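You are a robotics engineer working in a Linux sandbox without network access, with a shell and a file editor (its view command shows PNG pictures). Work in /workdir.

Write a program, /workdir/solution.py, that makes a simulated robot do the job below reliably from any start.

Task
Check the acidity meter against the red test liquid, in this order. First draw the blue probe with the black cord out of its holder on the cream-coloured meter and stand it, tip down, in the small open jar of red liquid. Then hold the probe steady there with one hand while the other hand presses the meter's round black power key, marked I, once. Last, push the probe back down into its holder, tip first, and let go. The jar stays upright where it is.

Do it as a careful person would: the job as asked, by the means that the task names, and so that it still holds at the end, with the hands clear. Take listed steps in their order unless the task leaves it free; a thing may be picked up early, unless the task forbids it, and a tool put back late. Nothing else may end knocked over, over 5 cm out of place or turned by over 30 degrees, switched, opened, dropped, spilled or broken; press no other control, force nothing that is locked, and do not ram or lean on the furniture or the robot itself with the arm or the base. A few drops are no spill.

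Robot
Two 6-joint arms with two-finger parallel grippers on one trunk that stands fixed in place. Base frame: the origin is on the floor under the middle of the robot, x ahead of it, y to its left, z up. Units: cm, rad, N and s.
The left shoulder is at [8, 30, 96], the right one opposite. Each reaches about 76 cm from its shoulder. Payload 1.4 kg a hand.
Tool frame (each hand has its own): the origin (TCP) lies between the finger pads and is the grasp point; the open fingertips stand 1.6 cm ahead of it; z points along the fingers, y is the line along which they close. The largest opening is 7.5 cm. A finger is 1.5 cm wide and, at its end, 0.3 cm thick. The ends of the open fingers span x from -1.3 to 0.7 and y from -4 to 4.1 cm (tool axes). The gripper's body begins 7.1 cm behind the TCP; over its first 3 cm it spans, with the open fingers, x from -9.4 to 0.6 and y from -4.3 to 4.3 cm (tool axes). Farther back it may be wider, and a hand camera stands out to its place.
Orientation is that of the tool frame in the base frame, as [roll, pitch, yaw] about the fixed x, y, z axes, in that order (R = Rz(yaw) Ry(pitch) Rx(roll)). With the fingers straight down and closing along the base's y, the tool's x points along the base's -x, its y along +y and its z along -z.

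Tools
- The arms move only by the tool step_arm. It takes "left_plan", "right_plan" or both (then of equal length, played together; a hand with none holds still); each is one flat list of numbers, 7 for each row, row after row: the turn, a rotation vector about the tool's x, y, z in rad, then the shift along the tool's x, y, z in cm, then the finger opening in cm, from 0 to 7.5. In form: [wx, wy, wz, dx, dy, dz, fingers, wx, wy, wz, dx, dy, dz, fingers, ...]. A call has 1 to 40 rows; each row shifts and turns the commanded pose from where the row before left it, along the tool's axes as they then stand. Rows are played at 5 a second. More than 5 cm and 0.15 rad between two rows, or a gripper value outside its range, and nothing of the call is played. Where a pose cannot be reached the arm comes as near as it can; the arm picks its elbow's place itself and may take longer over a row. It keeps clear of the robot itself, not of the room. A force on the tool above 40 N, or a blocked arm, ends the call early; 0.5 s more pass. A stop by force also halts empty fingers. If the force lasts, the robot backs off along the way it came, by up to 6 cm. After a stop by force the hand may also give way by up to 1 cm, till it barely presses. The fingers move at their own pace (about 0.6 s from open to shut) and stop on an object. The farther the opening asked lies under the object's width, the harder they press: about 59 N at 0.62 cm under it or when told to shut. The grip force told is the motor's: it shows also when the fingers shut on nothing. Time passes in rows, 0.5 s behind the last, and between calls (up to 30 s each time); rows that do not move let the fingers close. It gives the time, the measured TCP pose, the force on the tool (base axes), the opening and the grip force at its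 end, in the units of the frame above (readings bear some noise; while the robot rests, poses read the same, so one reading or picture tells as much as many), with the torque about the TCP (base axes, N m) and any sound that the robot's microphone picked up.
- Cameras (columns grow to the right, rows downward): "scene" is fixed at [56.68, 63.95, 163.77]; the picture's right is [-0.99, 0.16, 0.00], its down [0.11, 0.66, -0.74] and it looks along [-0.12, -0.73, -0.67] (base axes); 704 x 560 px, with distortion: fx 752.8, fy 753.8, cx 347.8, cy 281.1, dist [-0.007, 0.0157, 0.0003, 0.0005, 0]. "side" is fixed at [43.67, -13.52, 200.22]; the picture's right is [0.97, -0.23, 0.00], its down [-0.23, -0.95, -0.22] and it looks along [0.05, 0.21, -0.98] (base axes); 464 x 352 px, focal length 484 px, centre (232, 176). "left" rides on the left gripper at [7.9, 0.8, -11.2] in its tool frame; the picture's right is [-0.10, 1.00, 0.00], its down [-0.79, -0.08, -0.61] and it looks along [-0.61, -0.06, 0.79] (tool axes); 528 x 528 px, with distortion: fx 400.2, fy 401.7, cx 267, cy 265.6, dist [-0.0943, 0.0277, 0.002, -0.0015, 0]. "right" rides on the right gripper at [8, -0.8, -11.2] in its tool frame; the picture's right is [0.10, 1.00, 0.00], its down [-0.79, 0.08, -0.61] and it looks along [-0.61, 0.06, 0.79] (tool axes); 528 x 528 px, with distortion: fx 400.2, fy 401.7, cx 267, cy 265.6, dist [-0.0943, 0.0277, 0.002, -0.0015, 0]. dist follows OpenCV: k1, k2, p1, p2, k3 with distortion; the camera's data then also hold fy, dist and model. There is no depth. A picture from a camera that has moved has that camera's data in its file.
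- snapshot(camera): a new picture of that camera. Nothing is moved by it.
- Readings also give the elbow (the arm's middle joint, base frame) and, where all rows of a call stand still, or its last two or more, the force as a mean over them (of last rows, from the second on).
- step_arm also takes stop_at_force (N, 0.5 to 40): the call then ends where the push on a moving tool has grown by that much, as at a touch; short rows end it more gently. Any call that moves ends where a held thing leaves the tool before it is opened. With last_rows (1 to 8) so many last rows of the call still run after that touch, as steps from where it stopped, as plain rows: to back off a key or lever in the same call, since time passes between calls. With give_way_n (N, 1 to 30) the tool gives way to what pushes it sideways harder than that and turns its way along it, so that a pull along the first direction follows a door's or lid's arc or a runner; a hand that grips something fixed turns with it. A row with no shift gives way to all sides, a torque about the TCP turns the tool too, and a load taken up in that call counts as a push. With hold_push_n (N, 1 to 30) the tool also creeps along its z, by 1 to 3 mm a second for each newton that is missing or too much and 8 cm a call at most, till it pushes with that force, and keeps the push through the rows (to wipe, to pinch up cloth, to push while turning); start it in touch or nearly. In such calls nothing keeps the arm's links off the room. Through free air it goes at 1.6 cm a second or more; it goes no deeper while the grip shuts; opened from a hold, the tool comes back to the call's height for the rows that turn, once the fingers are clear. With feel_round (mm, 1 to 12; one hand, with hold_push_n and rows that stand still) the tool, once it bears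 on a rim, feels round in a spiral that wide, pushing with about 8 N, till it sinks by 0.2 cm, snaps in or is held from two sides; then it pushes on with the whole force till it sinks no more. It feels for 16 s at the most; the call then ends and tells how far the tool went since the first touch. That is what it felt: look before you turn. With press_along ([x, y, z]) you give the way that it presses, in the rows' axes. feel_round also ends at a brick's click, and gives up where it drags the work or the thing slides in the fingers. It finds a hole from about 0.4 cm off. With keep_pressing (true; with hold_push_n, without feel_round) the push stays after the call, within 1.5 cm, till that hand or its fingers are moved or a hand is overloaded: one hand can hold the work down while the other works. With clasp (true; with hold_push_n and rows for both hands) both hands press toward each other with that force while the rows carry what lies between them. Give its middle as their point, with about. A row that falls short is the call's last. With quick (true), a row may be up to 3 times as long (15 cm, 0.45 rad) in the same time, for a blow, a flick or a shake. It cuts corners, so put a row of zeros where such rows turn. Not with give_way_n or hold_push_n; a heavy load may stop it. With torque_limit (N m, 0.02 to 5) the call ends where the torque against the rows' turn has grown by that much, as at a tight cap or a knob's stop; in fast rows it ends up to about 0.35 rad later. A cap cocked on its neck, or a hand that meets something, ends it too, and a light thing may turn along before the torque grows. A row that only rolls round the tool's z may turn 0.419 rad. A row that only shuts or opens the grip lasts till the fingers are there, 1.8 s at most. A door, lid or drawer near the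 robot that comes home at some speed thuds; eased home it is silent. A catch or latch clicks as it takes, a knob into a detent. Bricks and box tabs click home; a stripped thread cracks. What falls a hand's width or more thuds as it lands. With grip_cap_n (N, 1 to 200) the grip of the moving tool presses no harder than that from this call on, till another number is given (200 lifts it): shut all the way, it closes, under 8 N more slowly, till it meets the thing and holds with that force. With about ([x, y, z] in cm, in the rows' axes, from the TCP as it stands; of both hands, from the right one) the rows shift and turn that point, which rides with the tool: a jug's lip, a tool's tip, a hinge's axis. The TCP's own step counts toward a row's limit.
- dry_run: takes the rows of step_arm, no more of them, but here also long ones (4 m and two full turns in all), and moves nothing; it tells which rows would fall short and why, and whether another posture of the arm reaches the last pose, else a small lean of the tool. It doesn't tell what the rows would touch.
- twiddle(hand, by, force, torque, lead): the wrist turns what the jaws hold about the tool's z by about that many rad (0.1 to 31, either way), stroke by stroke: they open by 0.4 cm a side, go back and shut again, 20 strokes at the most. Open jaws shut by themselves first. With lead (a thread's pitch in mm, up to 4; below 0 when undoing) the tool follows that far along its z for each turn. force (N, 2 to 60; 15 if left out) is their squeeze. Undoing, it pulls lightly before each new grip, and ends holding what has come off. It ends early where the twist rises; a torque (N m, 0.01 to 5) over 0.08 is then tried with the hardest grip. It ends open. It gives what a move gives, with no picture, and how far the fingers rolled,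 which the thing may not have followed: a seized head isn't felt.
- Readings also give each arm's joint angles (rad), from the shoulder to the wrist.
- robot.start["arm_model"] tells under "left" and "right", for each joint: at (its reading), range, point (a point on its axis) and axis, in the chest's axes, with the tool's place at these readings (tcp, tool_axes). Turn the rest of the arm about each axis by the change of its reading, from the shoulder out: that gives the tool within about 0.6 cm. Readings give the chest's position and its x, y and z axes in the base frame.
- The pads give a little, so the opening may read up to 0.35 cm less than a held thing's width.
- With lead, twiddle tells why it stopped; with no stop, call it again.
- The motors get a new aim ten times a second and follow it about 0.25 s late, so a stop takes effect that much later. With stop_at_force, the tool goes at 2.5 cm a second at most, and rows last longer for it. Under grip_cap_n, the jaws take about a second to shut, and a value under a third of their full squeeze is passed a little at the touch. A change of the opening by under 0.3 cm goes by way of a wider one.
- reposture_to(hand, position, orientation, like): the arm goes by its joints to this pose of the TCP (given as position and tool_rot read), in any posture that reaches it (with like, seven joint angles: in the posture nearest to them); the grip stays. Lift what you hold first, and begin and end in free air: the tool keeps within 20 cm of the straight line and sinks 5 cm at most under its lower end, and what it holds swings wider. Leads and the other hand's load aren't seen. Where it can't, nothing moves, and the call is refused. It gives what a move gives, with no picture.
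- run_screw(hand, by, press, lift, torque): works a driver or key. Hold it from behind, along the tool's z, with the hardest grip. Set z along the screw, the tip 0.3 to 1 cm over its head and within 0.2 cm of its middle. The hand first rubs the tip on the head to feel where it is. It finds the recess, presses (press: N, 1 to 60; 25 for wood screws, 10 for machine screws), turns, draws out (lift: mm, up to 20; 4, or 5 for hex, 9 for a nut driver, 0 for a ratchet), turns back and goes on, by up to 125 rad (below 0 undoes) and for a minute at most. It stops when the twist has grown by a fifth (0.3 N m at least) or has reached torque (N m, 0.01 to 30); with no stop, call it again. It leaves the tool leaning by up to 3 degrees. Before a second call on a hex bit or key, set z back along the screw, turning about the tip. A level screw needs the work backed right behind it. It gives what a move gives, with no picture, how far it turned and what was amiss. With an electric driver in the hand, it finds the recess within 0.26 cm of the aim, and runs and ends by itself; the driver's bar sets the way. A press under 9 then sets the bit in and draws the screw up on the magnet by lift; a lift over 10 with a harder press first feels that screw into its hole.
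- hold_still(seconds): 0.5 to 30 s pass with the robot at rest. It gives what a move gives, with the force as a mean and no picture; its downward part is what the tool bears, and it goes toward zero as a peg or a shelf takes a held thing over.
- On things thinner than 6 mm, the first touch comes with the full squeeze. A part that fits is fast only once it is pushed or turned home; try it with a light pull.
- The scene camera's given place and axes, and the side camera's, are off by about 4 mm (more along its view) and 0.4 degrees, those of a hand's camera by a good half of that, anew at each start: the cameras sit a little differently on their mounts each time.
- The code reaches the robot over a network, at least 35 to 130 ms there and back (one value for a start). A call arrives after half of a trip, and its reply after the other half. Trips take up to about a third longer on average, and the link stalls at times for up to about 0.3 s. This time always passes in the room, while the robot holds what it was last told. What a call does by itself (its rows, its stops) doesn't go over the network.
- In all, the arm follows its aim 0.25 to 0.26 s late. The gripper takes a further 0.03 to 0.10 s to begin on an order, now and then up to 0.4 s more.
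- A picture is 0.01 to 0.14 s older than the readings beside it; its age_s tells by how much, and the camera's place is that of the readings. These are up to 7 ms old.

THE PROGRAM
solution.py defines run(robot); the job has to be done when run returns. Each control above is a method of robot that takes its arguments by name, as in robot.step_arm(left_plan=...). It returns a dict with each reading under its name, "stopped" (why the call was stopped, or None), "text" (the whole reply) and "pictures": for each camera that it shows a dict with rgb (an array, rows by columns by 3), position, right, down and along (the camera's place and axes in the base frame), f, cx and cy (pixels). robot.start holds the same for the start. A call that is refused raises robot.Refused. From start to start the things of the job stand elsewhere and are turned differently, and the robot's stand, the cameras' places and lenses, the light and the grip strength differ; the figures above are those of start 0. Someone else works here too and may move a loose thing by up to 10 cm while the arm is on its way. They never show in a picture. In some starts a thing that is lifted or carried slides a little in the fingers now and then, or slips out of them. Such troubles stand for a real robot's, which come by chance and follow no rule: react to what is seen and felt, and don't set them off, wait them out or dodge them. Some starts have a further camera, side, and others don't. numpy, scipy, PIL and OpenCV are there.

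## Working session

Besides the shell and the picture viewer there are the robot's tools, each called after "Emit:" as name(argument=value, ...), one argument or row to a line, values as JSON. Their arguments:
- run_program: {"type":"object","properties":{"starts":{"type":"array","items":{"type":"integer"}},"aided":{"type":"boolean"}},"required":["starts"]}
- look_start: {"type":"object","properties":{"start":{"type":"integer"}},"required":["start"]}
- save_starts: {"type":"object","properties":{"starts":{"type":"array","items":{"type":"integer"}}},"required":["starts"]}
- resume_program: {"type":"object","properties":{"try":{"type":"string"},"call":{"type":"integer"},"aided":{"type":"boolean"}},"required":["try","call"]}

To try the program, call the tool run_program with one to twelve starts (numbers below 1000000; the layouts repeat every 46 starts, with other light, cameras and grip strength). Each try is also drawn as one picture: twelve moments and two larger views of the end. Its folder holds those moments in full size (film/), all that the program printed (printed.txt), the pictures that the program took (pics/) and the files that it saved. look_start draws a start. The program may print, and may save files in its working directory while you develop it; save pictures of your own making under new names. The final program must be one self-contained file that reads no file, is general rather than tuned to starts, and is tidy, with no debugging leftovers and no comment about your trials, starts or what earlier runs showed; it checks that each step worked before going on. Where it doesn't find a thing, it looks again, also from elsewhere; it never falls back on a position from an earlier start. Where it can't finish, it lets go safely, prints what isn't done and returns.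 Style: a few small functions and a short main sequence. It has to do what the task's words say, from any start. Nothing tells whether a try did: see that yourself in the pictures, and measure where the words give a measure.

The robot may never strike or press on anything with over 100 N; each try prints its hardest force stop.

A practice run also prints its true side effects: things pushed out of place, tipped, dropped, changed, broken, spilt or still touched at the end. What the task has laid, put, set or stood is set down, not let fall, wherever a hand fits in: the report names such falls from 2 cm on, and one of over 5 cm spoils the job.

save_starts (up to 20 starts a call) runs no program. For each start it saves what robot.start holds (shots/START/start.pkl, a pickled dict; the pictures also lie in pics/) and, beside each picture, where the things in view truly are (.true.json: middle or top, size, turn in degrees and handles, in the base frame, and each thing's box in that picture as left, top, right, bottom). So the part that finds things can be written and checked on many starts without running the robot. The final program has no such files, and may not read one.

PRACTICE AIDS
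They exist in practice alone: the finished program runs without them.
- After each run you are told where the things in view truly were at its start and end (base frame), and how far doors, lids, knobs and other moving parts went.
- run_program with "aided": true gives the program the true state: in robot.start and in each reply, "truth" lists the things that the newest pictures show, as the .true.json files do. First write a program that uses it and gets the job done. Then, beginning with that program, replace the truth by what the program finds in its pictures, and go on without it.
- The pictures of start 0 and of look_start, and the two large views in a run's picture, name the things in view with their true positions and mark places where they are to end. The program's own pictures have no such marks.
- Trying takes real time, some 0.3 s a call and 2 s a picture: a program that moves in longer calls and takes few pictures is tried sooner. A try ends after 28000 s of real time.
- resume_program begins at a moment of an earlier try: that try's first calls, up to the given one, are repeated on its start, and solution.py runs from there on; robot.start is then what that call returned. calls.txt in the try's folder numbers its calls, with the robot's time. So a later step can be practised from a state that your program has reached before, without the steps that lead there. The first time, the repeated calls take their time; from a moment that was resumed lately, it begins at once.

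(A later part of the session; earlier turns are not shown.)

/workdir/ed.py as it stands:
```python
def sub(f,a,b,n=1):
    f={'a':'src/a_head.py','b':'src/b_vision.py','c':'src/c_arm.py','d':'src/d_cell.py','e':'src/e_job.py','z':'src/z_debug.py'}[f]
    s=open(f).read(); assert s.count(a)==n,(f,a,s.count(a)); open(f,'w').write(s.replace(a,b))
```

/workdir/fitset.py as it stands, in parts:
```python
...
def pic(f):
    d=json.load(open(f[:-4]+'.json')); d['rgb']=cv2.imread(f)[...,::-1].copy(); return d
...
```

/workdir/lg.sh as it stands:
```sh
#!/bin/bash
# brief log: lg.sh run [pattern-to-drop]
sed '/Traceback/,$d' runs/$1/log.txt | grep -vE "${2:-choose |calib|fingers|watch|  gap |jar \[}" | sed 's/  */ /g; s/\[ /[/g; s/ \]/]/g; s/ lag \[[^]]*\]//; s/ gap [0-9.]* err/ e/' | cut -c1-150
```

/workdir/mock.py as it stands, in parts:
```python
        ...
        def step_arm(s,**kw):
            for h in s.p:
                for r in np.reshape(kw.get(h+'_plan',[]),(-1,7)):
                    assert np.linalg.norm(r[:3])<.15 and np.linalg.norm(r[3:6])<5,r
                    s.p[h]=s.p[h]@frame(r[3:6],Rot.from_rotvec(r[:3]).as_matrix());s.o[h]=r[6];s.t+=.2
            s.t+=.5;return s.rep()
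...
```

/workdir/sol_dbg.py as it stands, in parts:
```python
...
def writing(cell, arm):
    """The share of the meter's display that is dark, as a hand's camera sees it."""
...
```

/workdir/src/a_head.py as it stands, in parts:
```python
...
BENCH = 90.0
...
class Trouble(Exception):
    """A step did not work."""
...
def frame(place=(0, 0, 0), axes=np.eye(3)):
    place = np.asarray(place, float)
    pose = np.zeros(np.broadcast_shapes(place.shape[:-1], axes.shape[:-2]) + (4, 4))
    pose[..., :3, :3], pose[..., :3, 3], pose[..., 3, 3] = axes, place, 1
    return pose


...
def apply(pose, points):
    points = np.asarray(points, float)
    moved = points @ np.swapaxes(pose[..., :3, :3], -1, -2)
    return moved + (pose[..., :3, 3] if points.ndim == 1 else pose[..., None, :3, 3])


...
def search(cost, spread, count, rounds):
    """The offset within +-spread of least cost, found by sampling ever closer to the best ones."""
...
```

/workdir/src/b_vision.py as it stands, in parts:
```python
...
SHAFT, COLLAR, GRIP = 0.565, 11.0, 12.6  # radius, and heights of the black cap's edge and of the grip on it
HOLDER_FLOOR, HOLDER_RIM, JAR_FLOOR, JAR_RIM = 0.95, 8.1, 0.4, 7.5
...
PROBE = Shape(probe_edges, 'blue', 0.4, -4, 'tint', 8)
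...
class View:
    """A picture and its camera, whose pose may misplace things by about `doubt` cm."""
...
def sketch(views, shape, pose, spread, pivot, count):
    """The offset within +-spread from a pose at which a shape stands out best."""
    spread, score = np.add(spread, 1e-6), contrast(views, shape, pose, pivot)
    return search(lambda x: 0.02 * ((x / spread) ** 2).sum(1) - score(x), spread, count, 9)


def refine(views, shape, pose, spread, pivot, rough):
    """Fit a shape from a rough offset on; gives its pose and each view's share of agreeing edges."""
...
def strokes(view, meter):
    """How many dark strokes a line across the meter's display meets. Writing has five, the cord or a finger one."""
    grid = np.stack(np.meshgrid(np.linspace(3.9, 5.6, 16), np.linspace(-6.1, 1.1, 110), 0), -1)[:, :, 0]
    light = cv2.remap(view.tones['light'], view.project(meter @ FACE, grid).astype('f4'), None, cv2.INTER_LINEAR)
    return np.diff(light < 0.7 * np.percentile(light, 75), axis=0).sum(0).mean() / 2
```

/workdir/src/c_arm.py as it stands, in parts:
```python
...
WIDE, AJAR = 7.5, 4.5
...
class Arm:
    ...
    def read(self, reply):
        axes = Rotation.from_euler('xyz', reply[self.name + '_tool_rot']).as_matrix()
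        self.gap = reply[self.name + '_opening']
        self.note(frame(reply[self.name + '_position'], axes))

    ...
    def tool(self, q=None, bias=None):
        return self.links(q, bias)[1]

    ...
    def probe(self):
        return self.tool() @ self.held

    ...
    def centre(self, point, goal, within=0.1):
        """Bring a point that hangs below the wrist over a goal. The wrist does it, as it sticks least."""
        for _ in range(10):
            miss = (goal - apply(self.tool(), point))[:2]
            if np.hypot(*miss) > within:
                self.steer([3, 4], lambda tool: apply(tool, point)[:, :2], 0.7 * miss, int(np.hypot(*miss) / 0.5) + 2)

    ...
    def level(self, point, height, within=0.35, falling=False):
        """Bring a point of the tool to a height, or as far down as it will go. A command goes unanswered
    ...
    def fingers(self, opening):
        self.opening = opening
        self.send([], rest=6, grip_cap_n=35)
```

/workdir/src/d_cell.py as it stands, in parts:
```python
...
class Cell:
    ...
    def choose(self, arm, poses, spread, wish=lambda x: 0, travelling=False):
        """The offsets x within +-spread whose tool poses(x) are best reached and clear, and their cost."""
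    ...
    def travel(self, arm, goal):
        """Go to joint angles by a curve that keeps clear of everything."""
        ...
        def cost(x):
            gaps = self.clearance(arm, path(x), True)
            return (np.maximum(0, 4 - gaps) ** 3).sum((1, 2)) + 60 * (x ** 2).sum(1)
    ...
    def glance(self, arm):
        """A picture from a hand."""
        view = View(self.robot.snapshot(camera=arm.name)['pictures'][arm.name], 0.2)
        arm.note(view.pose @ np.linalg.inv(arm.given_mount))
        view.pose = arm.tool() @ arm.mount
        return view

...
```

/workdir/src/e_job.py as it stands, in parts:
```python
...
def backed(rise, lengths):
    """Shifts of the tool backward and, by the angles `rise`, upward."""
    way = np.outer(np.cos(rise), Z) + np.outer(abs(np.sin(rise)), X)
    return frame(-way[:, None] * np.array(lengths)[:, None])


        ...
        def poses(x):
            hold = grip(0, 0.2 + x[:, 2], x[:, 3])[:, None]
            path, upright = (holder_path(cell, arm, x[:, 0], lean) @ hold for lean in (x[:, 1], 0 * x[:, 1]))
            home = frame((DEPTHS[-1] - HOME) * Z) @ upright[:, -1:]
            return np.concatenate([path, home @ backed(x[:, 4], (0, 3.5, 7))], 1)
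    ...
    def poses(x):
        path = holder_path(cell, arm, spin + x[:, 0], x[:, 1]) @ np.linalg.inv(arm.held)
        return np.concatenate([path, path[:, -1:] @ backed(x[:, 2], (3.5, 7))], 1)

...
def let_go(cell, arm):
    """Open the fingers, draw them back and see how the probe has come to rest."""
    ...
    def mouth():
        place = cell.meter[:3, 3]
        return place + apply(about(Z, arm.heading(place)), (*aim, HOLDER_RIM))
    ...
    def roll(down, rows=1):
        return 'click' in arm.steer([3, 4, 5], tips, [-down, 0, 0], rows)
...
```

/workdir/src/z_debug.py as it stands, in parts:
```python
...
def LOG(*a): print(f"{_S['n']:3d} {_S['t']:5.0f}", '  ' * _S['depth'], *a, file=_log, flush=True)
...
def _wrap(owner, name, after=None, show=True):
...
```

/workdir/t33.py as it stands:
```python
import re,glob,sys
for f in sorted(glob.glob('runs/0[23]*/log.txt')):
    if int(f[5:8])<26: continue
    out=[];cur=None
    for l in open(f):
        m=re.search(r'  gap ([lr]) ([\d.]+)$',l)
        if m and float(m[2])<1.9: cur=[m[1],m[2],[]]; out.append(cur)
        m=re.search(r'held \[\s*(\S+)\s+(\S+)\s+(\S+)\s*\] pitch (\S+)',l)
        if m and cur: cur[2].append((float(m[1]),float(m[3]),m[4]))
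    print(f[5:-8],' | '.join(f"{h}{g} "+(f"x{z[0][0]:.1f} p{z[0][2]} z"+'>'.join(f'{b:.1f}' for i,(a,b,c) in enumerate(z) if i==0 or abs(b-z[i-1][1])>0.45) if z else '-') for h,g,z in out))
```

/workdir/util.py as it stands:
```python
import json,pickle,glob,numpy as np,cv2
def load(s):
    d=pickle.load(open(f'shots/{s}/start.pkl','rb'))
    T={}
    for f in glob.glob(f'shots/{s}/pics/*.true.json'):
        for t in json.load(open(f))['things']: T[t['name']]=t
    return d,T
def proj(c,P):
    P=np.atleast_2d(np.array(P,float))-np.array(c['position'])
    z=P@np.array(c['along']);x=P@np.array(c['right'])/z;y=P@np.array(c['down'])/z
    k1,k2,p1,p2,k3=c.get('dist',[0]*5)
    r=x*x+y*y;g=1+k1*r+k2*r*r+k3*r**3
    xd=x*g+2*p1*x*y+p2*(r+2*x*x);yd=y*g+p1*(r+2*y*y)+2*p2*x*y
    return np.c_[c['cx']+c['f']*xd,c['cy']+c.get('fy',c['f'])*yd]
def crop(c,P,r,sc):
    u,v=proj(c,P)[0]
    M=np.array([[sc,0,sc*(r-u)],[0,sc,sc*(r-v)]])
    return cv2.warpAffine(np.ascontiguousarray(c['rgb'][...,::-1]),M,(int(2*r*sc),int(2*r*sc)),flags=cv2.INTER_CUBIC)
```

View /workdir/o.png

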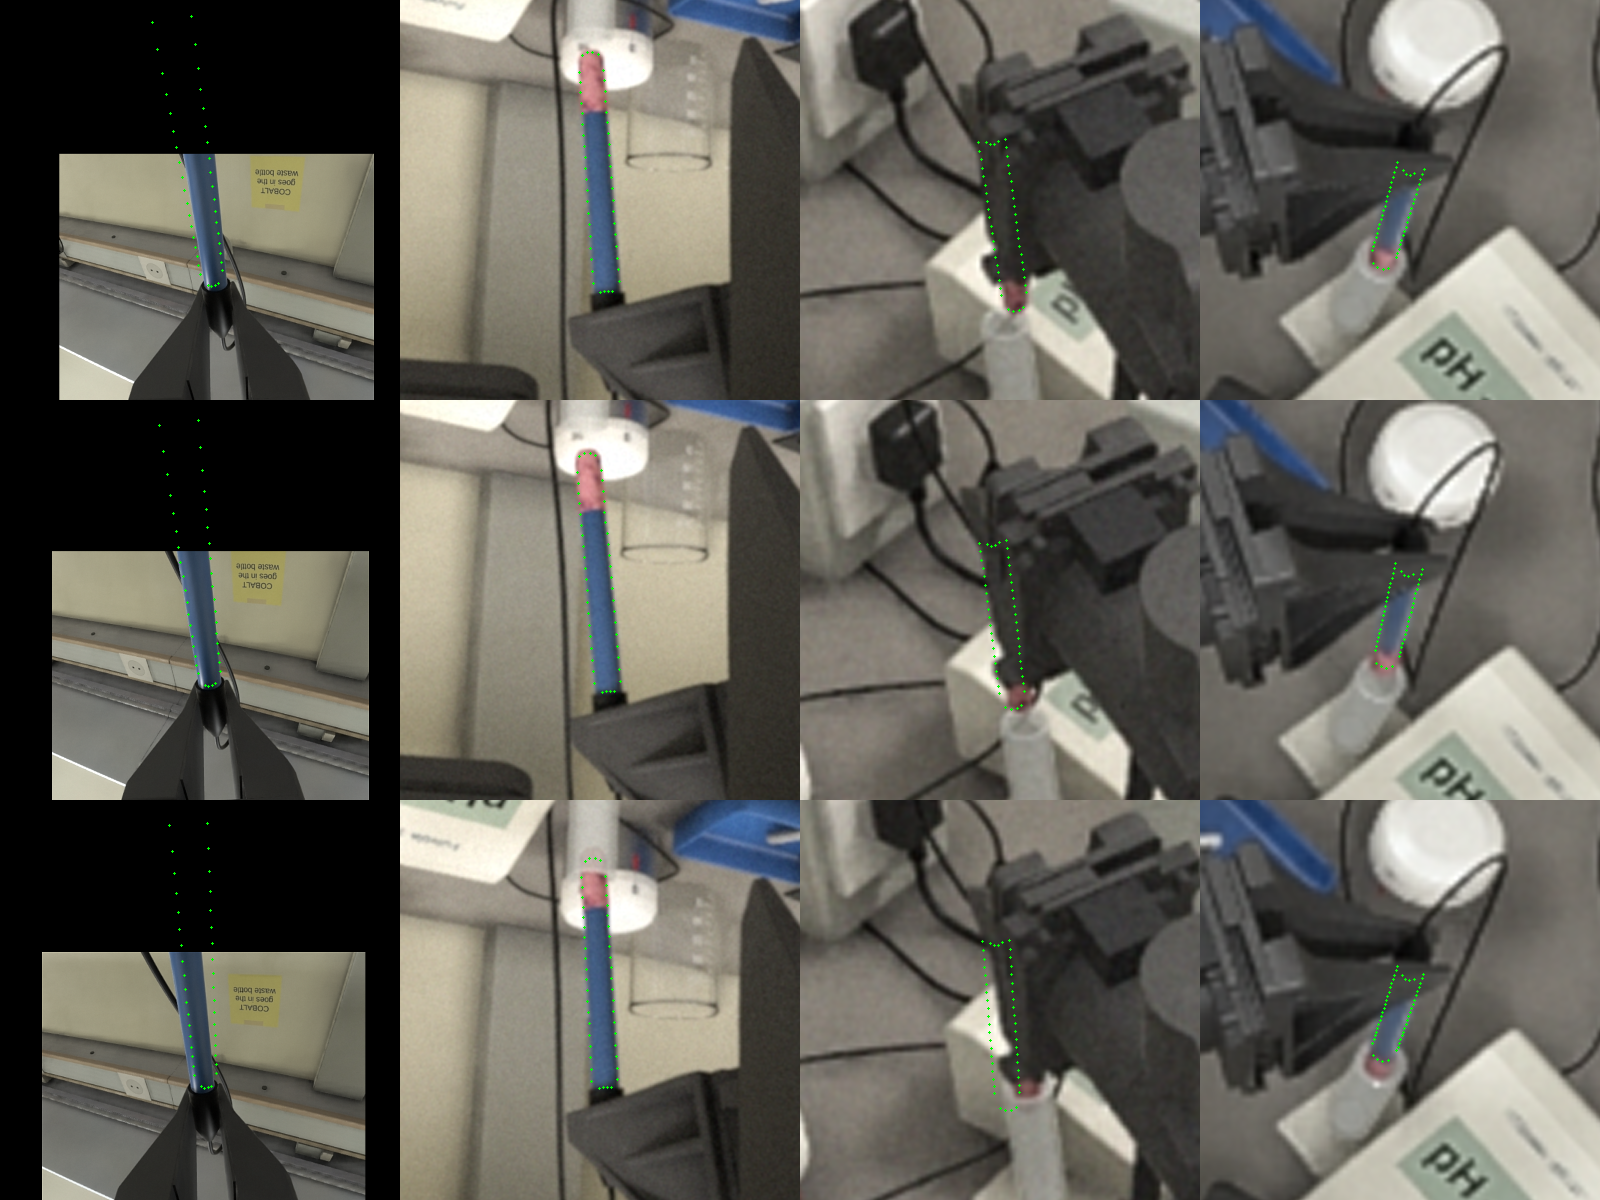

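```bash
cd /workdir && export OMP_NUM_THREADS=1 OPENBLAS_NUM_THREADS=1; cat > t38.py <<'E'
import sys
exec(open('fitset.py').read().split("def cases")[0])
from multiprocessing import Pool
D0=DOUBT.copy()
VAR={'now':(1.4,.15,0),'r.06':(1.4,.06,0),'r.03':(1.4,.03,0),'t1 r.04':(1.0,.04,0),'r.04 notip':(1.4,.04,1)}
E0=probe_edges
def one(run):
    global DOUBT,PROBE
    fs=[f for f in sorted(glob.glob(run+'/pics/*.png')) if '/000_' not in f]; out=[]
    for f in pickle.load(open(run+'/fits.pkl','rb')):
        if f['pivot']<10: continue
        g=f['guess'][:3,3]-f['meter'][:3,3]
        if np.hypot(*g[:2])>2: continue
        vs=[]
        for d in f['views']:
            v=View(pic(fs[d['tag']]),0); v.pose=d['pose']; v.doubt=d['doubt']; vs.append(v)
        sp=f['spread']; rough=sketch(vs,PROBE,f['guess'],sp,f['pivot']*Z,6000); res={}
        for k,(t,r,nt) in VAR.items():
            DOUBT=np.array([t,t,t,r,r,r]); S=PROBE._replace(edges=(lambda e:E0(e)[:-4]) if nt else E0)
            p,sh=refine(vs,S,f['guess']@frame(rough[2]*Z),[*sp[:2],.3,*sp[3:]],f['pivot']*Z,rough*(1,1,0,1,1,1))
            e=None if f['truth'] is None else apply(p,7.5*Z)-(np.array(f['truth']['centre'])-f['O']+f['m0'])
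            res[k]=(p[:3,3]-f['meter'][:3,3],e,apply(np.linalg.inv(vs[0].pose),p[:3,3]),p[:3,2],None if f['truth'] is None else np.degrees(np.arccos(min(1,p[2,2])))-f['truth']['tilt'])
        out.append((run,f['n'],g,res,len(vs)))
    return out
with Pool(2) as p: R=sum(p.map(one,sorted(glob.glob('runs/03[0-3]*'))),[])
pickle.dump(R,open('/tmp/t38.pkl','wb'))
P=lambda a:np.percentile(a,[50,90,98,100]).round(2)
for k in VAR:
    inside=[np.hypot(*(r[3][k][0]+r[3][k][3]*(8.1-r[3][k][0][2])/2)[:2]) for r in R if 5.8<r[2][2]<7.2 and r[3][k][0][2]<7.3]
    tr=[np.hypot(*r[3][k][1][:2]) for r in R if r[3][k][1] is not None and r[2][2]>8.2]; z=[abs(r[3][k][1][2]) for r in R if r[3][k][1] is not None and r[2][2]>8.2]
    ti=[abs(r[3][k][4]) for r in R if r[3][k][1] is not None and r[2][2]>8.2]
    j=[np.linalg.norm(a[3][k][2]-b[3][k][2]) for a,b in zip(R,R[1:]) if a[0]==b[0] and b[1]-a[1]<16 and min(a[2][2],b[2][2])>8.2]
    print(k.ljust(11),'inside',len(inside),P(inside),'true',P(tr),'z',P(z),'tilt',P(ti),'jump',P(j))
E
time python t38.py
```

```text
now         inside 35 [0.2  0.47 0.74 1.01] true [0.1  0.28 0.44 0.66] z [0.04 0.1  0.17 0.97] tilt [0.5  1.05 1.89 2.47] jump [0.1  0.39 0.81 1.62]
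r.06        inside 35 [0.19 0.35 0.43 0.44] true [0.1  0.27 0.44 0.58] z [0.04 0.1  0.16 1.13] tilt [0.46 0.97 1.51 1.99] jump [0.09 0.34 0.62 0.93]
r.03        inside 35 [0.19 0.36 0.44 0.45] true [0.1  0.27 0.44 0.59] z [0.04 0.1  0.16 1.06] tilt [0.45 1.   1.5  1.98] jump [0.08 0.33 0.61 0.89]
t1 r.04     inside 35 [0.18 0.37 0.45 0.47] true [0.1  0.32 0.43 0.51] z [0.04 0.1  0.16 1.05] tilt [0.47 1.02 1.59 1.9 ] jump [0.08 0.33 0.61 0.9 ]
r.04 notip  inside 36 [0.19 0.35 0.43 0.45] true [0.1  0.29 0.5  0.64] z [0.07 0.26 0.52 1.12] tilt [0.47 1.05 1.48 1.94] jump [0.1  0.36 0.8  1.  ]
real	0m39.416s
user	1m5.772s
sys	0m0.994s
```

```bash
cd /workdir && python - <<'E'
from ed import sub
sub('b','np.array([1.4, 1.4, 1.4, 0.15, 0.15, 0.15])','np.array([1.4, 1.4, 1.4, 0.05, 0.05, 0.05])')
sub('a','from collections import namedtuple','import re\nfrom collections import namedtuple')
sub('c','''        for k in range(0, len(rows), 40):
            reply = self.robot.step_arm(**{self.name + '_plan': np.ravel(rows[k:k + 40]).tolist()}, **options)
            self.read(reply)
            if reply['stopped'] or 'out of reach' in reply['text']:
                self.sent, self.aim = self.reading, self.q
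                raise Trouble(f"the {self.name} arm was stopped: {reply['stopped'] or 'out of reach'}")
        return reply['text']
''','''        patience = 6  # a row that falls short ends its call, and the others are sent again
        while rows:
            reply = self.robot.step_arm(**{self.name + '_plan': np.ravel(rows[:40]).tolist()}, **options)
            self.read(reply)
            short = re.search(r'out of reach.*?row (\\d+)', reply['text'])
            rows, patience = rows[int(short[1]) if short else 40:], patience - bool(short)
            if reply['stopped'] or patience < 0:
                self.sent, self.aim = self.reading, self.q
                raise Trouble(f"the {self.name} arm was stopped: {reply['stopped'] or 'out of reach'}")
        return reply['text']
''')
sub('d','''    def choose(self, arm, poses, spread, wish=lambda x: 0, travelling=False):
        """The offsets x within +-spread whose tool poses(x) are best reached and clear, and their cost."""''','''    def choose(self, arm, poses, spread, wish=lambda x: 0, travelling=False, anyway=False):
        """The offsets x within +-spread whose tool poses(x) are best reached and clear, and their cost.
        Unless the arm has to move anyway, too little room is a trouble."""''')
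sub('d','if barred[0] > 0.2:','if barred[0] > 0.2 and not anyway:')
sub('d','''            self.travel(arm, arm.home)

''','''            self.travel(arm, arm.home)
            if abs(arm.q - arm.home).max() > 0.025:  # after a stop, the record of the command may be wrong
                arm.aim = arm.aim + arm.q - arm.home
                arm.sent = arm.tool(arm.aim, np.zeros(9))

''')
sub('e','return cell.choose(arm, poses, [freedom, 0.25, 1.2], wish)[0][:-2]','return cell.choose(arm, poses, [freedom, 0.25, 1.2], wish, anyway=not freedom)[0][:-2]')
sub('e','''    cell.probe, arm.held = arm.probe(), None
    arm.fingers(AJAR)
    way = cell.choose(arm, lambda x: arm.tool() @ backed(x[:, 0], (3.5, 7)), [1.2])[0]
''','''    if arm.held is not None:
        cell.probe, arm.held = arm.probe(), None
    arm.fingers(AJAR)
    way = cell.choose(arm, lambda x: arm.tool() @ backed(x[:, 0], (3.5, 7)), [1.2], anyway=True)[0]
''')
sub('e','''                arm.level(arm.held[:3, 3], BENCH + JAR_FLOOR)
            let_go(cell, arm)
''','''                arm.level(arm.held[:3, 3], BENCH + JAR_FLOOR)
        if arm.held is not None or at_probe(cell, arm):
            let_go(cell, arm)
''')
sub('e','''def sights(cell, place):''','''def at_probe(cell, arm):
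    """Whether a hand's fingers are round the standing probe."""
    return cell.probe is not None and np.linalg.norm(apply(cell.probe, GRIP * Z) - arm.tool()[:3, 3]) < 4.5


def sights(cell, place):''')
sub('e','''    shown = strokes(cell.glance(arm), cell.meter)
    for _ in range(25):
        since_click += roll(0.015) or since_click > 0
        before, shown = shown, strokes(cell.glance(arm), cell.meter)
        if since_click > 2 or since_click and abs(shown - before) > 1.2:
            break
''','''    for _ in range(25):
        if since_click > 2 or is_on(cell.glance(arm), cell.meter) != cell.was_on:
            break
        since_click += roll(0.015) or since_click > 0
''')
sub('e','return strokes(view, cell.meter) > 3','return is_on(view, cell.meter)')
sub('b','''def strokes(view, meter):
    """How many dark strokes a line across the meter's display meets. Writing has five, the cord or a finger one."""''','''def is_on(view, meter):
    """Whether the display shows writing. A line across that meets five dark strokes; a cord or a finger is one."""''')
sub('b','''    return np.diff(light < 0.7 * np.percentile(light, 75), axis=0).sum(0).mean() / 2''','''    return np.diff(light < 0.7 * np.percentile(light, 75), axis=0).sum(0).mean() / 2 > 3''')
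sub('z',"""_wrap(_G, 'strokes', lambda r, *a: LOG('ink', round(r, 1),""","""_wrap(_G, 'is_on', lambda r, *a: LOG('ink', int(r),""")
sub('e','''        arm.level(arm.held[:3, 3], mouth()[2] + 1.2, 0.5)
        arm.centre(arm.held[:3, 3], mouth(), within / 2.5)
''','''        elif tip[2] > 2.2:
            arm.centre(arm.held[:3, 3], mouth(), within)
        arm.level(arm.held[:3, 3], mouth()[2] + 1.2, 0.5)
        arm.centre(arm.held[:3, 3], mouth(), within / 2.5)
''')
E
./lg.sh 033_start64 "watch|calib|meter\?|fingers|choose|steer" | awk '$1>=35 && $1<=81' | cut -c1-130; echo; ./lg.sh 033_start119 "watch|calib|meter\?|fingers|choose|steer" | awk '$1>=37 && $1<=72' | cut -c1-130;  python t33.py | grep ^033
```

```text
 35 86 jar [-22.86 -4.55] [0. 0.08 0.72] 
 35 86 probe [-0.68 0.83 17.29] tip [0.01 0.35 9.84] tilt 6.4 [0.44 1. 0.77] 
 35 86 held [0.06 -0.03 12.89] pitch -4 gap 1.4
 35 86 stand_in_jar left
 35 86 carry left
 36 92 follow r [-44.6 -27.61 24.57] [-18. 62. -1.] el 1.44 e [-0.17 0.1 -0.03]
 37 100 follow l [-23.04 -3.97 10.15] [-49. -2. 0.] el 1.6 e [0.18 0.08 -0.96]
 38 105 follow r [-37.34 -9.71 18.06] [21. 43. -1.] el 2.03 e [0.01 -0.01 0.12]
 38 105 line_up left
 41 105 METER [-0.12 0.06 -0.] 1.2
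 41 105 jar [-22.84 -4.53] [0. 0.64 0.] 
 41 105 probe [-23.1 -4.01 17.7] tip [-23.35 -3.8 10.21] tilt 2.5 [0.38 0.9 0.79] 
 41 105 held [0.4 0.02 12.85] pitch -5 gap 1.38
 50 115 TROUBLE find_jar the jar is not to be seen [0. 0.31 0.]
 50 115 probe [-22.77 -4.58 17.74] tip [-22.95 -4.57 10.25] tilt 1.4 [0.44 1. 0.79] 
 50 115 held [0.36 0.06 12.78] pitch -5 gap 1.38
 56 121 TROUBLE find_jar the jar is not to be seen [0. 0. 0.08]
 56 121 probe [-22.48 -4.93 16.19] tip [-22.72 -4.82 8.69] tilt 2.1 [0.44 0.96 0.79] 
 56 121 held [0.38 0.05 12.78] pitch -5 gap 1.38
 56 121 carry left
 57 127 follow r [-44.11 -27.82 24.23] [-17. 62. 0.] el 1.43 e [0.21 -0.06 -0.12]
 58 134 follow l [-23.16 -3.9 10.33] [-49. -2. 1.] el 1.59 e [0.02 0.14 -0.77]
 59 142 follow r [-40.67 -5.21 16.16] [-3. 36. -1.] el 2.08 e [0.11 -0.13 0.03]
 59 142 line_up left
 62 142 jar [-22.88 -4.59] [0. 0.69 0.83] 
 62 142 probe [-22.95 -3.95 17.84] tip [-23.37 -3.26 10.38] tilt 6.1 [0.4 0.96 0.67] 
 62 142 held [0.39 0.08 12.83] pitch -8 gap 1.38
 63 144 follow l [-23.4 -4.16 9.61] [-49. -2. -0.] el 1.55 e [-0.21 0.02 -0.43]
 69 149 jar [-22.89 -4.63] [0. 0.61 0.75] 
 69 149 probe [-22.3 -5.15 16.91] tip [-22.83 -4.58 9.45] tilt 5.9 [0.4 0.96 0.69] 
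 69 149 held [0.41 0.11 12.89] pitch -8 gap 1.38
 69 149 settle_in_jar left
 70 156 follow l [-23.42 -4.19 0.49] [-49. -1. -0.] el 1.76 e [-0.16 0.06 -0.45]
 77 163 jar [-22.94 -4.71] [0. 0.53 0.67] 
 77 163 probe [-22.13 -5.17 7.96] tip [-22.21 -4.73 0.47] tilt 3.4 [0.33 0.52 0.44] 
 77 163 held [0.44 0.05 12.79] pitch -6 gap 1.38
 77 163 press_key right
 78 167 gap r 2.16
 78 167 hover right
 79 176 follow r [-5.05 -6.71 10.78] [-8. 38. 34.] el 1.28 e [0.07 0.09 0.07]
 81 176 TROUBLE find_jar the jar is not to be seen [0. 0.03]
 81 176 ink 0.0 key 0
 81 176 press right

 37 98 jar [-34.09 15.42] [0. 0. 0.61] 
 37 98 probe [-1.43 -0.58 17.82] tip [-0.01 -0.12 10.47] tilt 11.5 [0.48 0.96 0.96] 
 37 98 held [-0.95 -0.17 12.58] pitch -13 gap 1.4
 37 98 stand_in_jar right
 37 98 carry right
 38 105 follow l [-54.46 43.26 25.55] [17. 56. -1.] el 1.44 e [-0.12 0.02 -0.08]
 40 115 follow r [-34.32 15.2 10.53] [12. -11. 2.] el 1.71 e [0.15 0.05 -0.51]
 41 119 follow l [-47.25 27.3 18.84] [-45. 43. 0.] el 1.87 e [-0.13 -0.01 0.06]
 41 119 line_up right
 44 119 METER [-0.39 -0. 0.] 2.6
 44 119 jar [-33.67 15.64] [0. 0.67 0.61] 
 44 119 probe [-33.79 15.05 17.53] tip [-34.1 15.14 10.03] tilt 2.4 [0.46 0.83 0.73] 
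 44 119 held [-1.05 -0.19 12.98] pitch -13 gap 1.4
 52 127 jar [-33.82 15.51] [0. 0.69 0.67] 
 52 127 probe [-33.86 14.78 18.33] tip [-33.89 15.39 10.86] tilt 4.7 [0.52 1. 0.88] 
 52 127 held [-0.71 -0.19 12.5] pitch -13 gap 1.4
 53 133 follow r [-34.4 15.18 9.14] [13. -4. 0.] el 1.59 e [0.05 0.01 -0.91]
 57 135 jar [-33.87 15.47] [0. 0.64 0.83] 
 57 135 probe [-32.95 15.66 17.43] tip [-34.15 15.81 10.02] tilt 9.2 [0.56 0.98 0.77] 
 57 135 held [-0.92 -0.09 12.44] pitch -14 gap 1.4
 64 142 jar [-33.86 15.41] [0. 0.67 0.75] 
 64 142 probe [-32.68 15.37 16.5] tip [-33.93 15.59 9.11] tilt 9.7 [0.56 1. 0.77] 
 64 142 held [-0.86 -0.04 12.32] pitch -14 gap 1.4
 64 142 settle_in_jar right
 65 149 follow r [-34.54 15.32 0.8] [10. -5. -1.] el 1.74 e [-0.11 0.01 -0.15]
 71 154 jar [-34. 15.51] [0. 0.67 0.61] 
 71 154 probe [-32.92 15.27 8.13] tip [-33.69 14.85 0.68] tilt 6.6 [0.4 0.67 0.46] 
 71 154 held [-0.82 0.18 12.28] pitch -12 gap 1.4
 71 154 let_go right
 72 157 gap r 4.52
033_start119 r1.4 x-0.9 p-13 z12.6>12.5 | l1.4 x-1.1 p3 z12.7 | r1.4 x-0.9 p-12 z12.6
033_start53 r1.44 x-0.7 p-11 z12.9
033_start61 l1.44 x-0.4 p-9 z12.7
033_start62 r1.44 x-0.1 p4 z12.8 | l1.44 x-0.2 p6 z12.3 | r1.44 x0.2 p6 z12.5
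033_start64 l1.4 x0.1 p-4 z12.9
033_start65 l1.46 x0.1 p8 z12.8
033_start66 l1.44 x-0.2 p3 z13.0
033_start75 r1.43 x-0.1 p4 z12.7>11.8 | l1.35 x0.4 p7 z12.8 | r1.38 x0.5 p3 z12.5
033_start76 l1.43 x0.0 p-5 z12.8
033_start91 r1.44 x-0.1 p8 z13.0 | l1.33 x0.3 p7 z12.9 | r1.4 x-0.2 p11 z12.3
033_start95 r1.42 x-1.0 p-12 z12.9>12.4 | l1.46 x0.1 p8 z12.8 | r1.4 x-1.1 p-13 z12.4
033_start97 r1.4 x-1.2 p-15 z14.0 | l1.46 x-0.4 p10 z12.9 | r1.43 x-1.2 p-14 z12.6
```

```bash
cd /workdir && ./lg.sh 030_start143 "watch|calib|meter\?|fingers|choose|jar \[" | awk '$1>=24 && $1<=52' | cut -c1-200; ls runs | grep ^010; grep -rn -i -E "left the|leaves|slip" runs/0*/log.txt runs/0*/printed.txt 2>/dev/null | cut -c1-250 | head
```

```text
 24 69 follow r [-6.73 -1.99 12.69] [19. -10. -1.] e [-0.11 0.07 0.23]
 27 69 probe [-0.1 0.08 8.4] tip [-0.14 0.12 0.9] tilt 0.5 [0.29 0.38 0.46] TRUE [0. 0. 8.5] tilt 0
 29 80 follow r [-0.93 -0.23 13.36] [19. -10. 0.] e [-0.03 0.01 0.3]
 30 83 gap r 1.26
 30 83 lift_out right
 31 89 follow r [-0.22 -0.15 8.3] [19. -14. -0.] e [0.16 -0. -1.06]
 32 91 steer r [1] [-0.35 -0.22 9.89] [19. -15. -0.] gap 1.24
 33 93 steer r [1] [-0.35 -0.23 10.12] [19. -15. 0.] gap 1.24
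 36 93 probe [-0.81 -0.12 17.4] tip [-0.1 -0.25 9.94] tilt 5.6 [0.46 1. 0.98] TRUE [-0.8 -0.1 17.5] tilt 5
 36 93 held [-1.27 -0.39 12.41] pitch -10 gap 1.24
 36 93 stand_in_jar right
 36 93 line_up right
 37 100 follow l [-54.37 43.54 25.16] [20. 57. 7.] e [0.01 -0.02 -0.09]
 38 106 TEXT heard: thud
 38 106 TEXT stopped in row 30 (right hand): the held thing left the tool; the commanded pose is now the measured one
 38 106 TROUBLE follow the right arm was stopped: stopped in row 30 (right hand): the held thing left the tool; the commanded pose is now the measured
 38 106 clear_hands
 39 108 gap r 0.0
 39 108 let_go right
 40 111 gap r 4.54
 41 117 follow r [-26.2 2.05 25.47] [16. -12. 4.] e [0.26 0.13 -0.16]
 43 126 follow r [-54.73 -36.79 25.65] [-18. 56. -2.] e [0.1 0.2 0.33]
 46 130 follow r [-53. -21. 25.28] [29. 57. -1.] e [-0.07 -0.04 -0.03]
 49 134 follow r [-54.95 -37.79 25.74] [-19. 55. -2.] e [0.01 0.05 -0.01]
 49 134 probe [-0.01 0. 8.45] tip [-0.01 0. 0.95] tilt 0.0 [0. 0.] TRUE [-7. 9.7 1.4] tilt 84
 49 134 probe [-32.86 1.35 7.88] tip [-33.6 1.25 0.42] tilt 5.7 [0.04 0.06] TRUE [-7. 9.7 1.4] tilt 84
 50 138 follow l [-52.11 27.32 25.05] [-26. 58. 7.] e [0.13 0.03 -0.19]
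010_start0
010_start4
runs/030_start143/log.txt:64: 38   106        TEXT stopped in row 30 (right hand): the held thing left the tool; the commanded pose is now the measured one
runs/030_start143/log.txt:65: 38   106        TROUBLE follow the right arm was stopped: stopped in row 30 (right hand): the held thing left the tool; the commanded pose is now the measured one 
```

```bash
cd /workdir && cat mock.py
```

```text
import sys,time,os
from util import load
src=''.join(open(f'src/{p}.py').read() for p in['a_head','b_vision','c_arm','d_cell','e_job'])
dbg=open('src/z_debug.py').read()
os.makedirs('mock',exist_ok=True)
def one(s,jar=None,lean=1):
    G={};exec(src,G);np=G['np'];frame=G['frame'];Rot=G['Rotation'];Z=G['Z']
    d,T=load(s);O=np.array(T['meter probe']['centre'])*[1,1,0]+[0,0,90];J=np.array(T['red buffer jar']['centre'])*[1,1,0]+[0,0,90]
    if jar is not None: J=J+jar
    class R:
        start=d
        class Refused(Exception): pass
        def hold_still(s,seconds): return s.rep()
        def __init__(s): s.p={h:frame(d[h+'_position'],Rot.from_euler('xyz',d[h+'_tool_rot']).as_matrix()) for h in('left','right')};s.o={h:7.5 for h in s.p};s.t=0;s.n=0
        def rep(s):
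            r=dict(stopped=None,text='',time_s=s.t,pictures=d['pictures'])
            for h,p in s.p.items(): r.update({h+'_position':p[:3,3],h+'_tool_rot':Rot.from_matrix(p[:3,:3]).as_euler('xyz'),h+'_opening':max(s.o[h],1.45),h+'_contact_force':0})
            return r
        def step_arm(s,**kw):
            for h in s.p:
                for r in np.reshape(kw.get(h+'_plan',[]),(-1,7)):
                    assert np.linalg.norm(r[:3])<.15 and np.linalg.norm(r[3:6])<5,r
                    s.p[h]=s.p[h]@frame(r[3:6],Rot.from_rotvec(r[:3]).as_matrix());s.o[h]=r[6];s.t+=.2
            s.t+=.5;return s.rep()
        def snapshot(s,camera): s.n+=1;return s.rep()
    G['FRICTION']=G['FRICTION']*1e-6
    class V: doubt=0;pose=np.eye(4)
    def hv(c,arm): arm.sightings=[1];c.robot.snapshot(camera=arm.name);return V()
    def fv(c): c.robot.snapshot(camera='scene');c.robot.snapshot(camera='side');return [V(),V()]
    G['Cell'].glance=hv;G['Cell'].correct=lambda *a:True;G['Cell'].follow_meter=lambda *a:True;I=iter([0]+[5]*99);G['strokes']=lambda *a:next(I);G['Cell'].fixed_views=fv
    G['find_meter']=lambda v:frame(O);G['find_jar']=lambda *a:frame(J)
    def loc(views,guess,spread,pivot):
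        c=G['_S']['cell']
        if pivot>10: return guess,1
        far=np.hypot(*(c.probe[:2,3]-O[:2]))>3
        if spread[3]<.2: return guess,1-far
        w=O+[2,2,0]-J if lean==1 else np.array([np.cos(lean),np.sin(lean),0]);w/=np.linalg.norm(w)
        return frame(J+[0,0,3.9])@G['turn'](np.cross(Z,w)*.35*bool(lean))@frame(-3.7*Z),1*far
    G['see_probe']=loc
    G['register']=lambda *a:0
    exec(dbg.replace("'log.txt'",f"'mock/{s}.txt'").replace("open('fits.pkl', 'wb')","open('/dev/null','wb')"),G)
    r=R();t=time.time();G['run'](r)
    L=open(f'mock/{s}.txt').read().split('\n');ch=[l for l in L if ' choose ' in l and 'cost' in l]
    print(s,O[:2],J[:2].round(1),'swap' if any('hold_in_jar' in l for l in L) else '    ','t',round(r.t),'pics',r.n,'cpu',round(time.time()-t),'gap',min([float(l.split('gap')[1].split()[0]) for l in ch]+[9]),'cost',max([float(l.split('cost')[1].split()[0]) for l in ch]+[0]),[l.split('TROUBLE')[1] for l in L if 'TROUBLE' in l and 'choose_carrier' not in L[L.index(l)-1]][:4],flush=True)
if __name__=='__main__':
    from multiprocessing import Pool
    with Pool(2) as p: p.starmap(one,[(int(a.split(':')[0]),None,float((a+':1').split(':')[1])) for a in sys.argv[1:]],1)
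```

```bash
cd /workdir && cat mock.py && cat make.py && wc -l src/*.py
```

```text
import sys,time,os
from util import load
src=''.join(open(f'src/{p}.py').read() for p in['a_head','b_vision','c_arm','d_cell','e_job'])
dbg=open('src/z_debug.py').read()
os.makedirs('mock',exist_ok=True)
def one(s,jar=None,lean=1):
    G={};exec(src,G);np=G['np'];frame=G['frame'];Rot=G['Rotation'];Z=G['Z']
    d,T=load(s);O=np.array(T['meter probe']['centre'])*[1,1,0]+[0,0,90];J=np.array(T['red buffer jar']['centre'])*[1,1,0]+[0,0,90]
    if jar is not None: J=J+jar
    class R:
        start=d
        class Refused(Exception): pass
        def hold_still(s,seconds): return s.rep()
        def __init__(s): s.p={h:frame(d[h+'_position'],Rot.from_euler('xyz',d[h+'_tool_rot']).as_matrix()) for h in('left','right')};s.o={h:7.5 for h in s.p};s.t=0;s.n=0
        def rep(s):
            r=dict(stopped=None,text='',time_s=s.t,pictures=d['pictures'])
            for h,p in s.p.items(): r.update({h+'_position':p[:3,3],h+'_tool_rot':Rot.from_matrix(p[:3,:3]).as_euler('xyz'),h+'_opening':max(s.o[h],1.45),h+'_contact_force':0})
            return r
        def step_arm(s,**kw):
            for h in s.p:
                for r in np.reshape(kw.get(h+'_plan',[]),(-1,7)):
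                    assert np.linalg.norm(r[:3])<.15 and np.linalg.norm(r[3:6])<5,r
                    s.p[h]=s.p[h]@frame(r[3:6],Rot.from_rotvec(r[:3]).as_matrix());s.o[h]=r[6];s.t+=.2
            s.t+=.5;return s.rep()
        def snapshot(s,camera): s.n+=1;return s.rep()
    G['FRICTION']=G['FRICTION']*1e-6
    class V: doubt=0;pose=np.eye(4)
    def hv(c,arm): arm.sightings=[1];c.robot.snapshot(camera=arm.name);return V()
    def fv(c): c.robot.snapshot(camera='scene');c.robot.snapshot(camera='side');return [V(),V()]
    G['Cell'].glance=hv;G['Cell'].correct=lambda *a:True;G['Cell'].follow_meter=lambda *a:True;I=iter([0]+[5]*99);G['strokes']=lambda *a:next(I);G['Cell'].fixed_views=fv
    G['find_meter']=lambda v:frame(O);G['find_jar']=lambda *a:frame(J)
    def loc(views,guess,spread,pivot):
        c=G['_S']['cell']
        if pivot>10: return guess,1
        far=np.hypot(*(c.probe[:2,3]-O[:2]))>3
        if spread[3]<.2: return guess,1-far
        w=O+[2,2,0]-J if lean==1 else np.array([np.cos(lean),np.sin(lean),0]);w/=np.linalg.norm(w)
        return frame(J+[0,0,3.9])@G['turn'](np.cross(Z,w)*.35*bool(lean))@frame(-3.7*Z),1*far
    G['see_probe']=loc
    G['register']=lambda *a:0
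    exec(dbg.replace("'log.txt'",f"'mock/{s}.txt'").replace("open('fits.pkl', 'wb')","open('/dev/null','wb')"),G)
    r=R();t=time.time();G['run'](r)
    L=open(f'mock/{s}.txt').read().split('\n');ch=[l for l in L if ' choose ' in l and 'cost' in l]
    print(s,O[:2],J[:2].round(1),'swap' if any('hold_in_jar' in l for l in L) else '    ','t',round(r.t),'pics',r.n,'cpu',round(time.time()-t),'gap',min([float(l.split('gap')[1].split()[0]) for l in ch]+[9]),'cost',max([float(l.split('cost')[1].split()[0]) for l in ch]+[0]),[l.split('TROUBLE')[1] for l in L if 'TROUBLE' in l and 'choose_carrier' not in L[L.index(l)-1]][:4],flush=True)
if __name__=='__main__':
    from multiprocessing import Pool
    with Pool(2) as p: p.starmap(one,[(int(a.split(':')[0]),None,float((a+':1').split(':')[1])) for a in sys.argv[1:]],1)
import sys
parts=['a_head','b_vision','c_arm','d_cell','e_job']+(['z_debug'] if 'dbg' in sys.argv else [])
open('solution.py','w').write(''.join(open(f'src/{p}.py').read() for p in parts).rstrip()+'\n')
   82 src/a_head.py
  211 src/b_vision.py
  183 src/c_arm.py
  191 src/d_cell.py
  431 src/e_job.py
   92 src/z_debug.py
 1190 total
```

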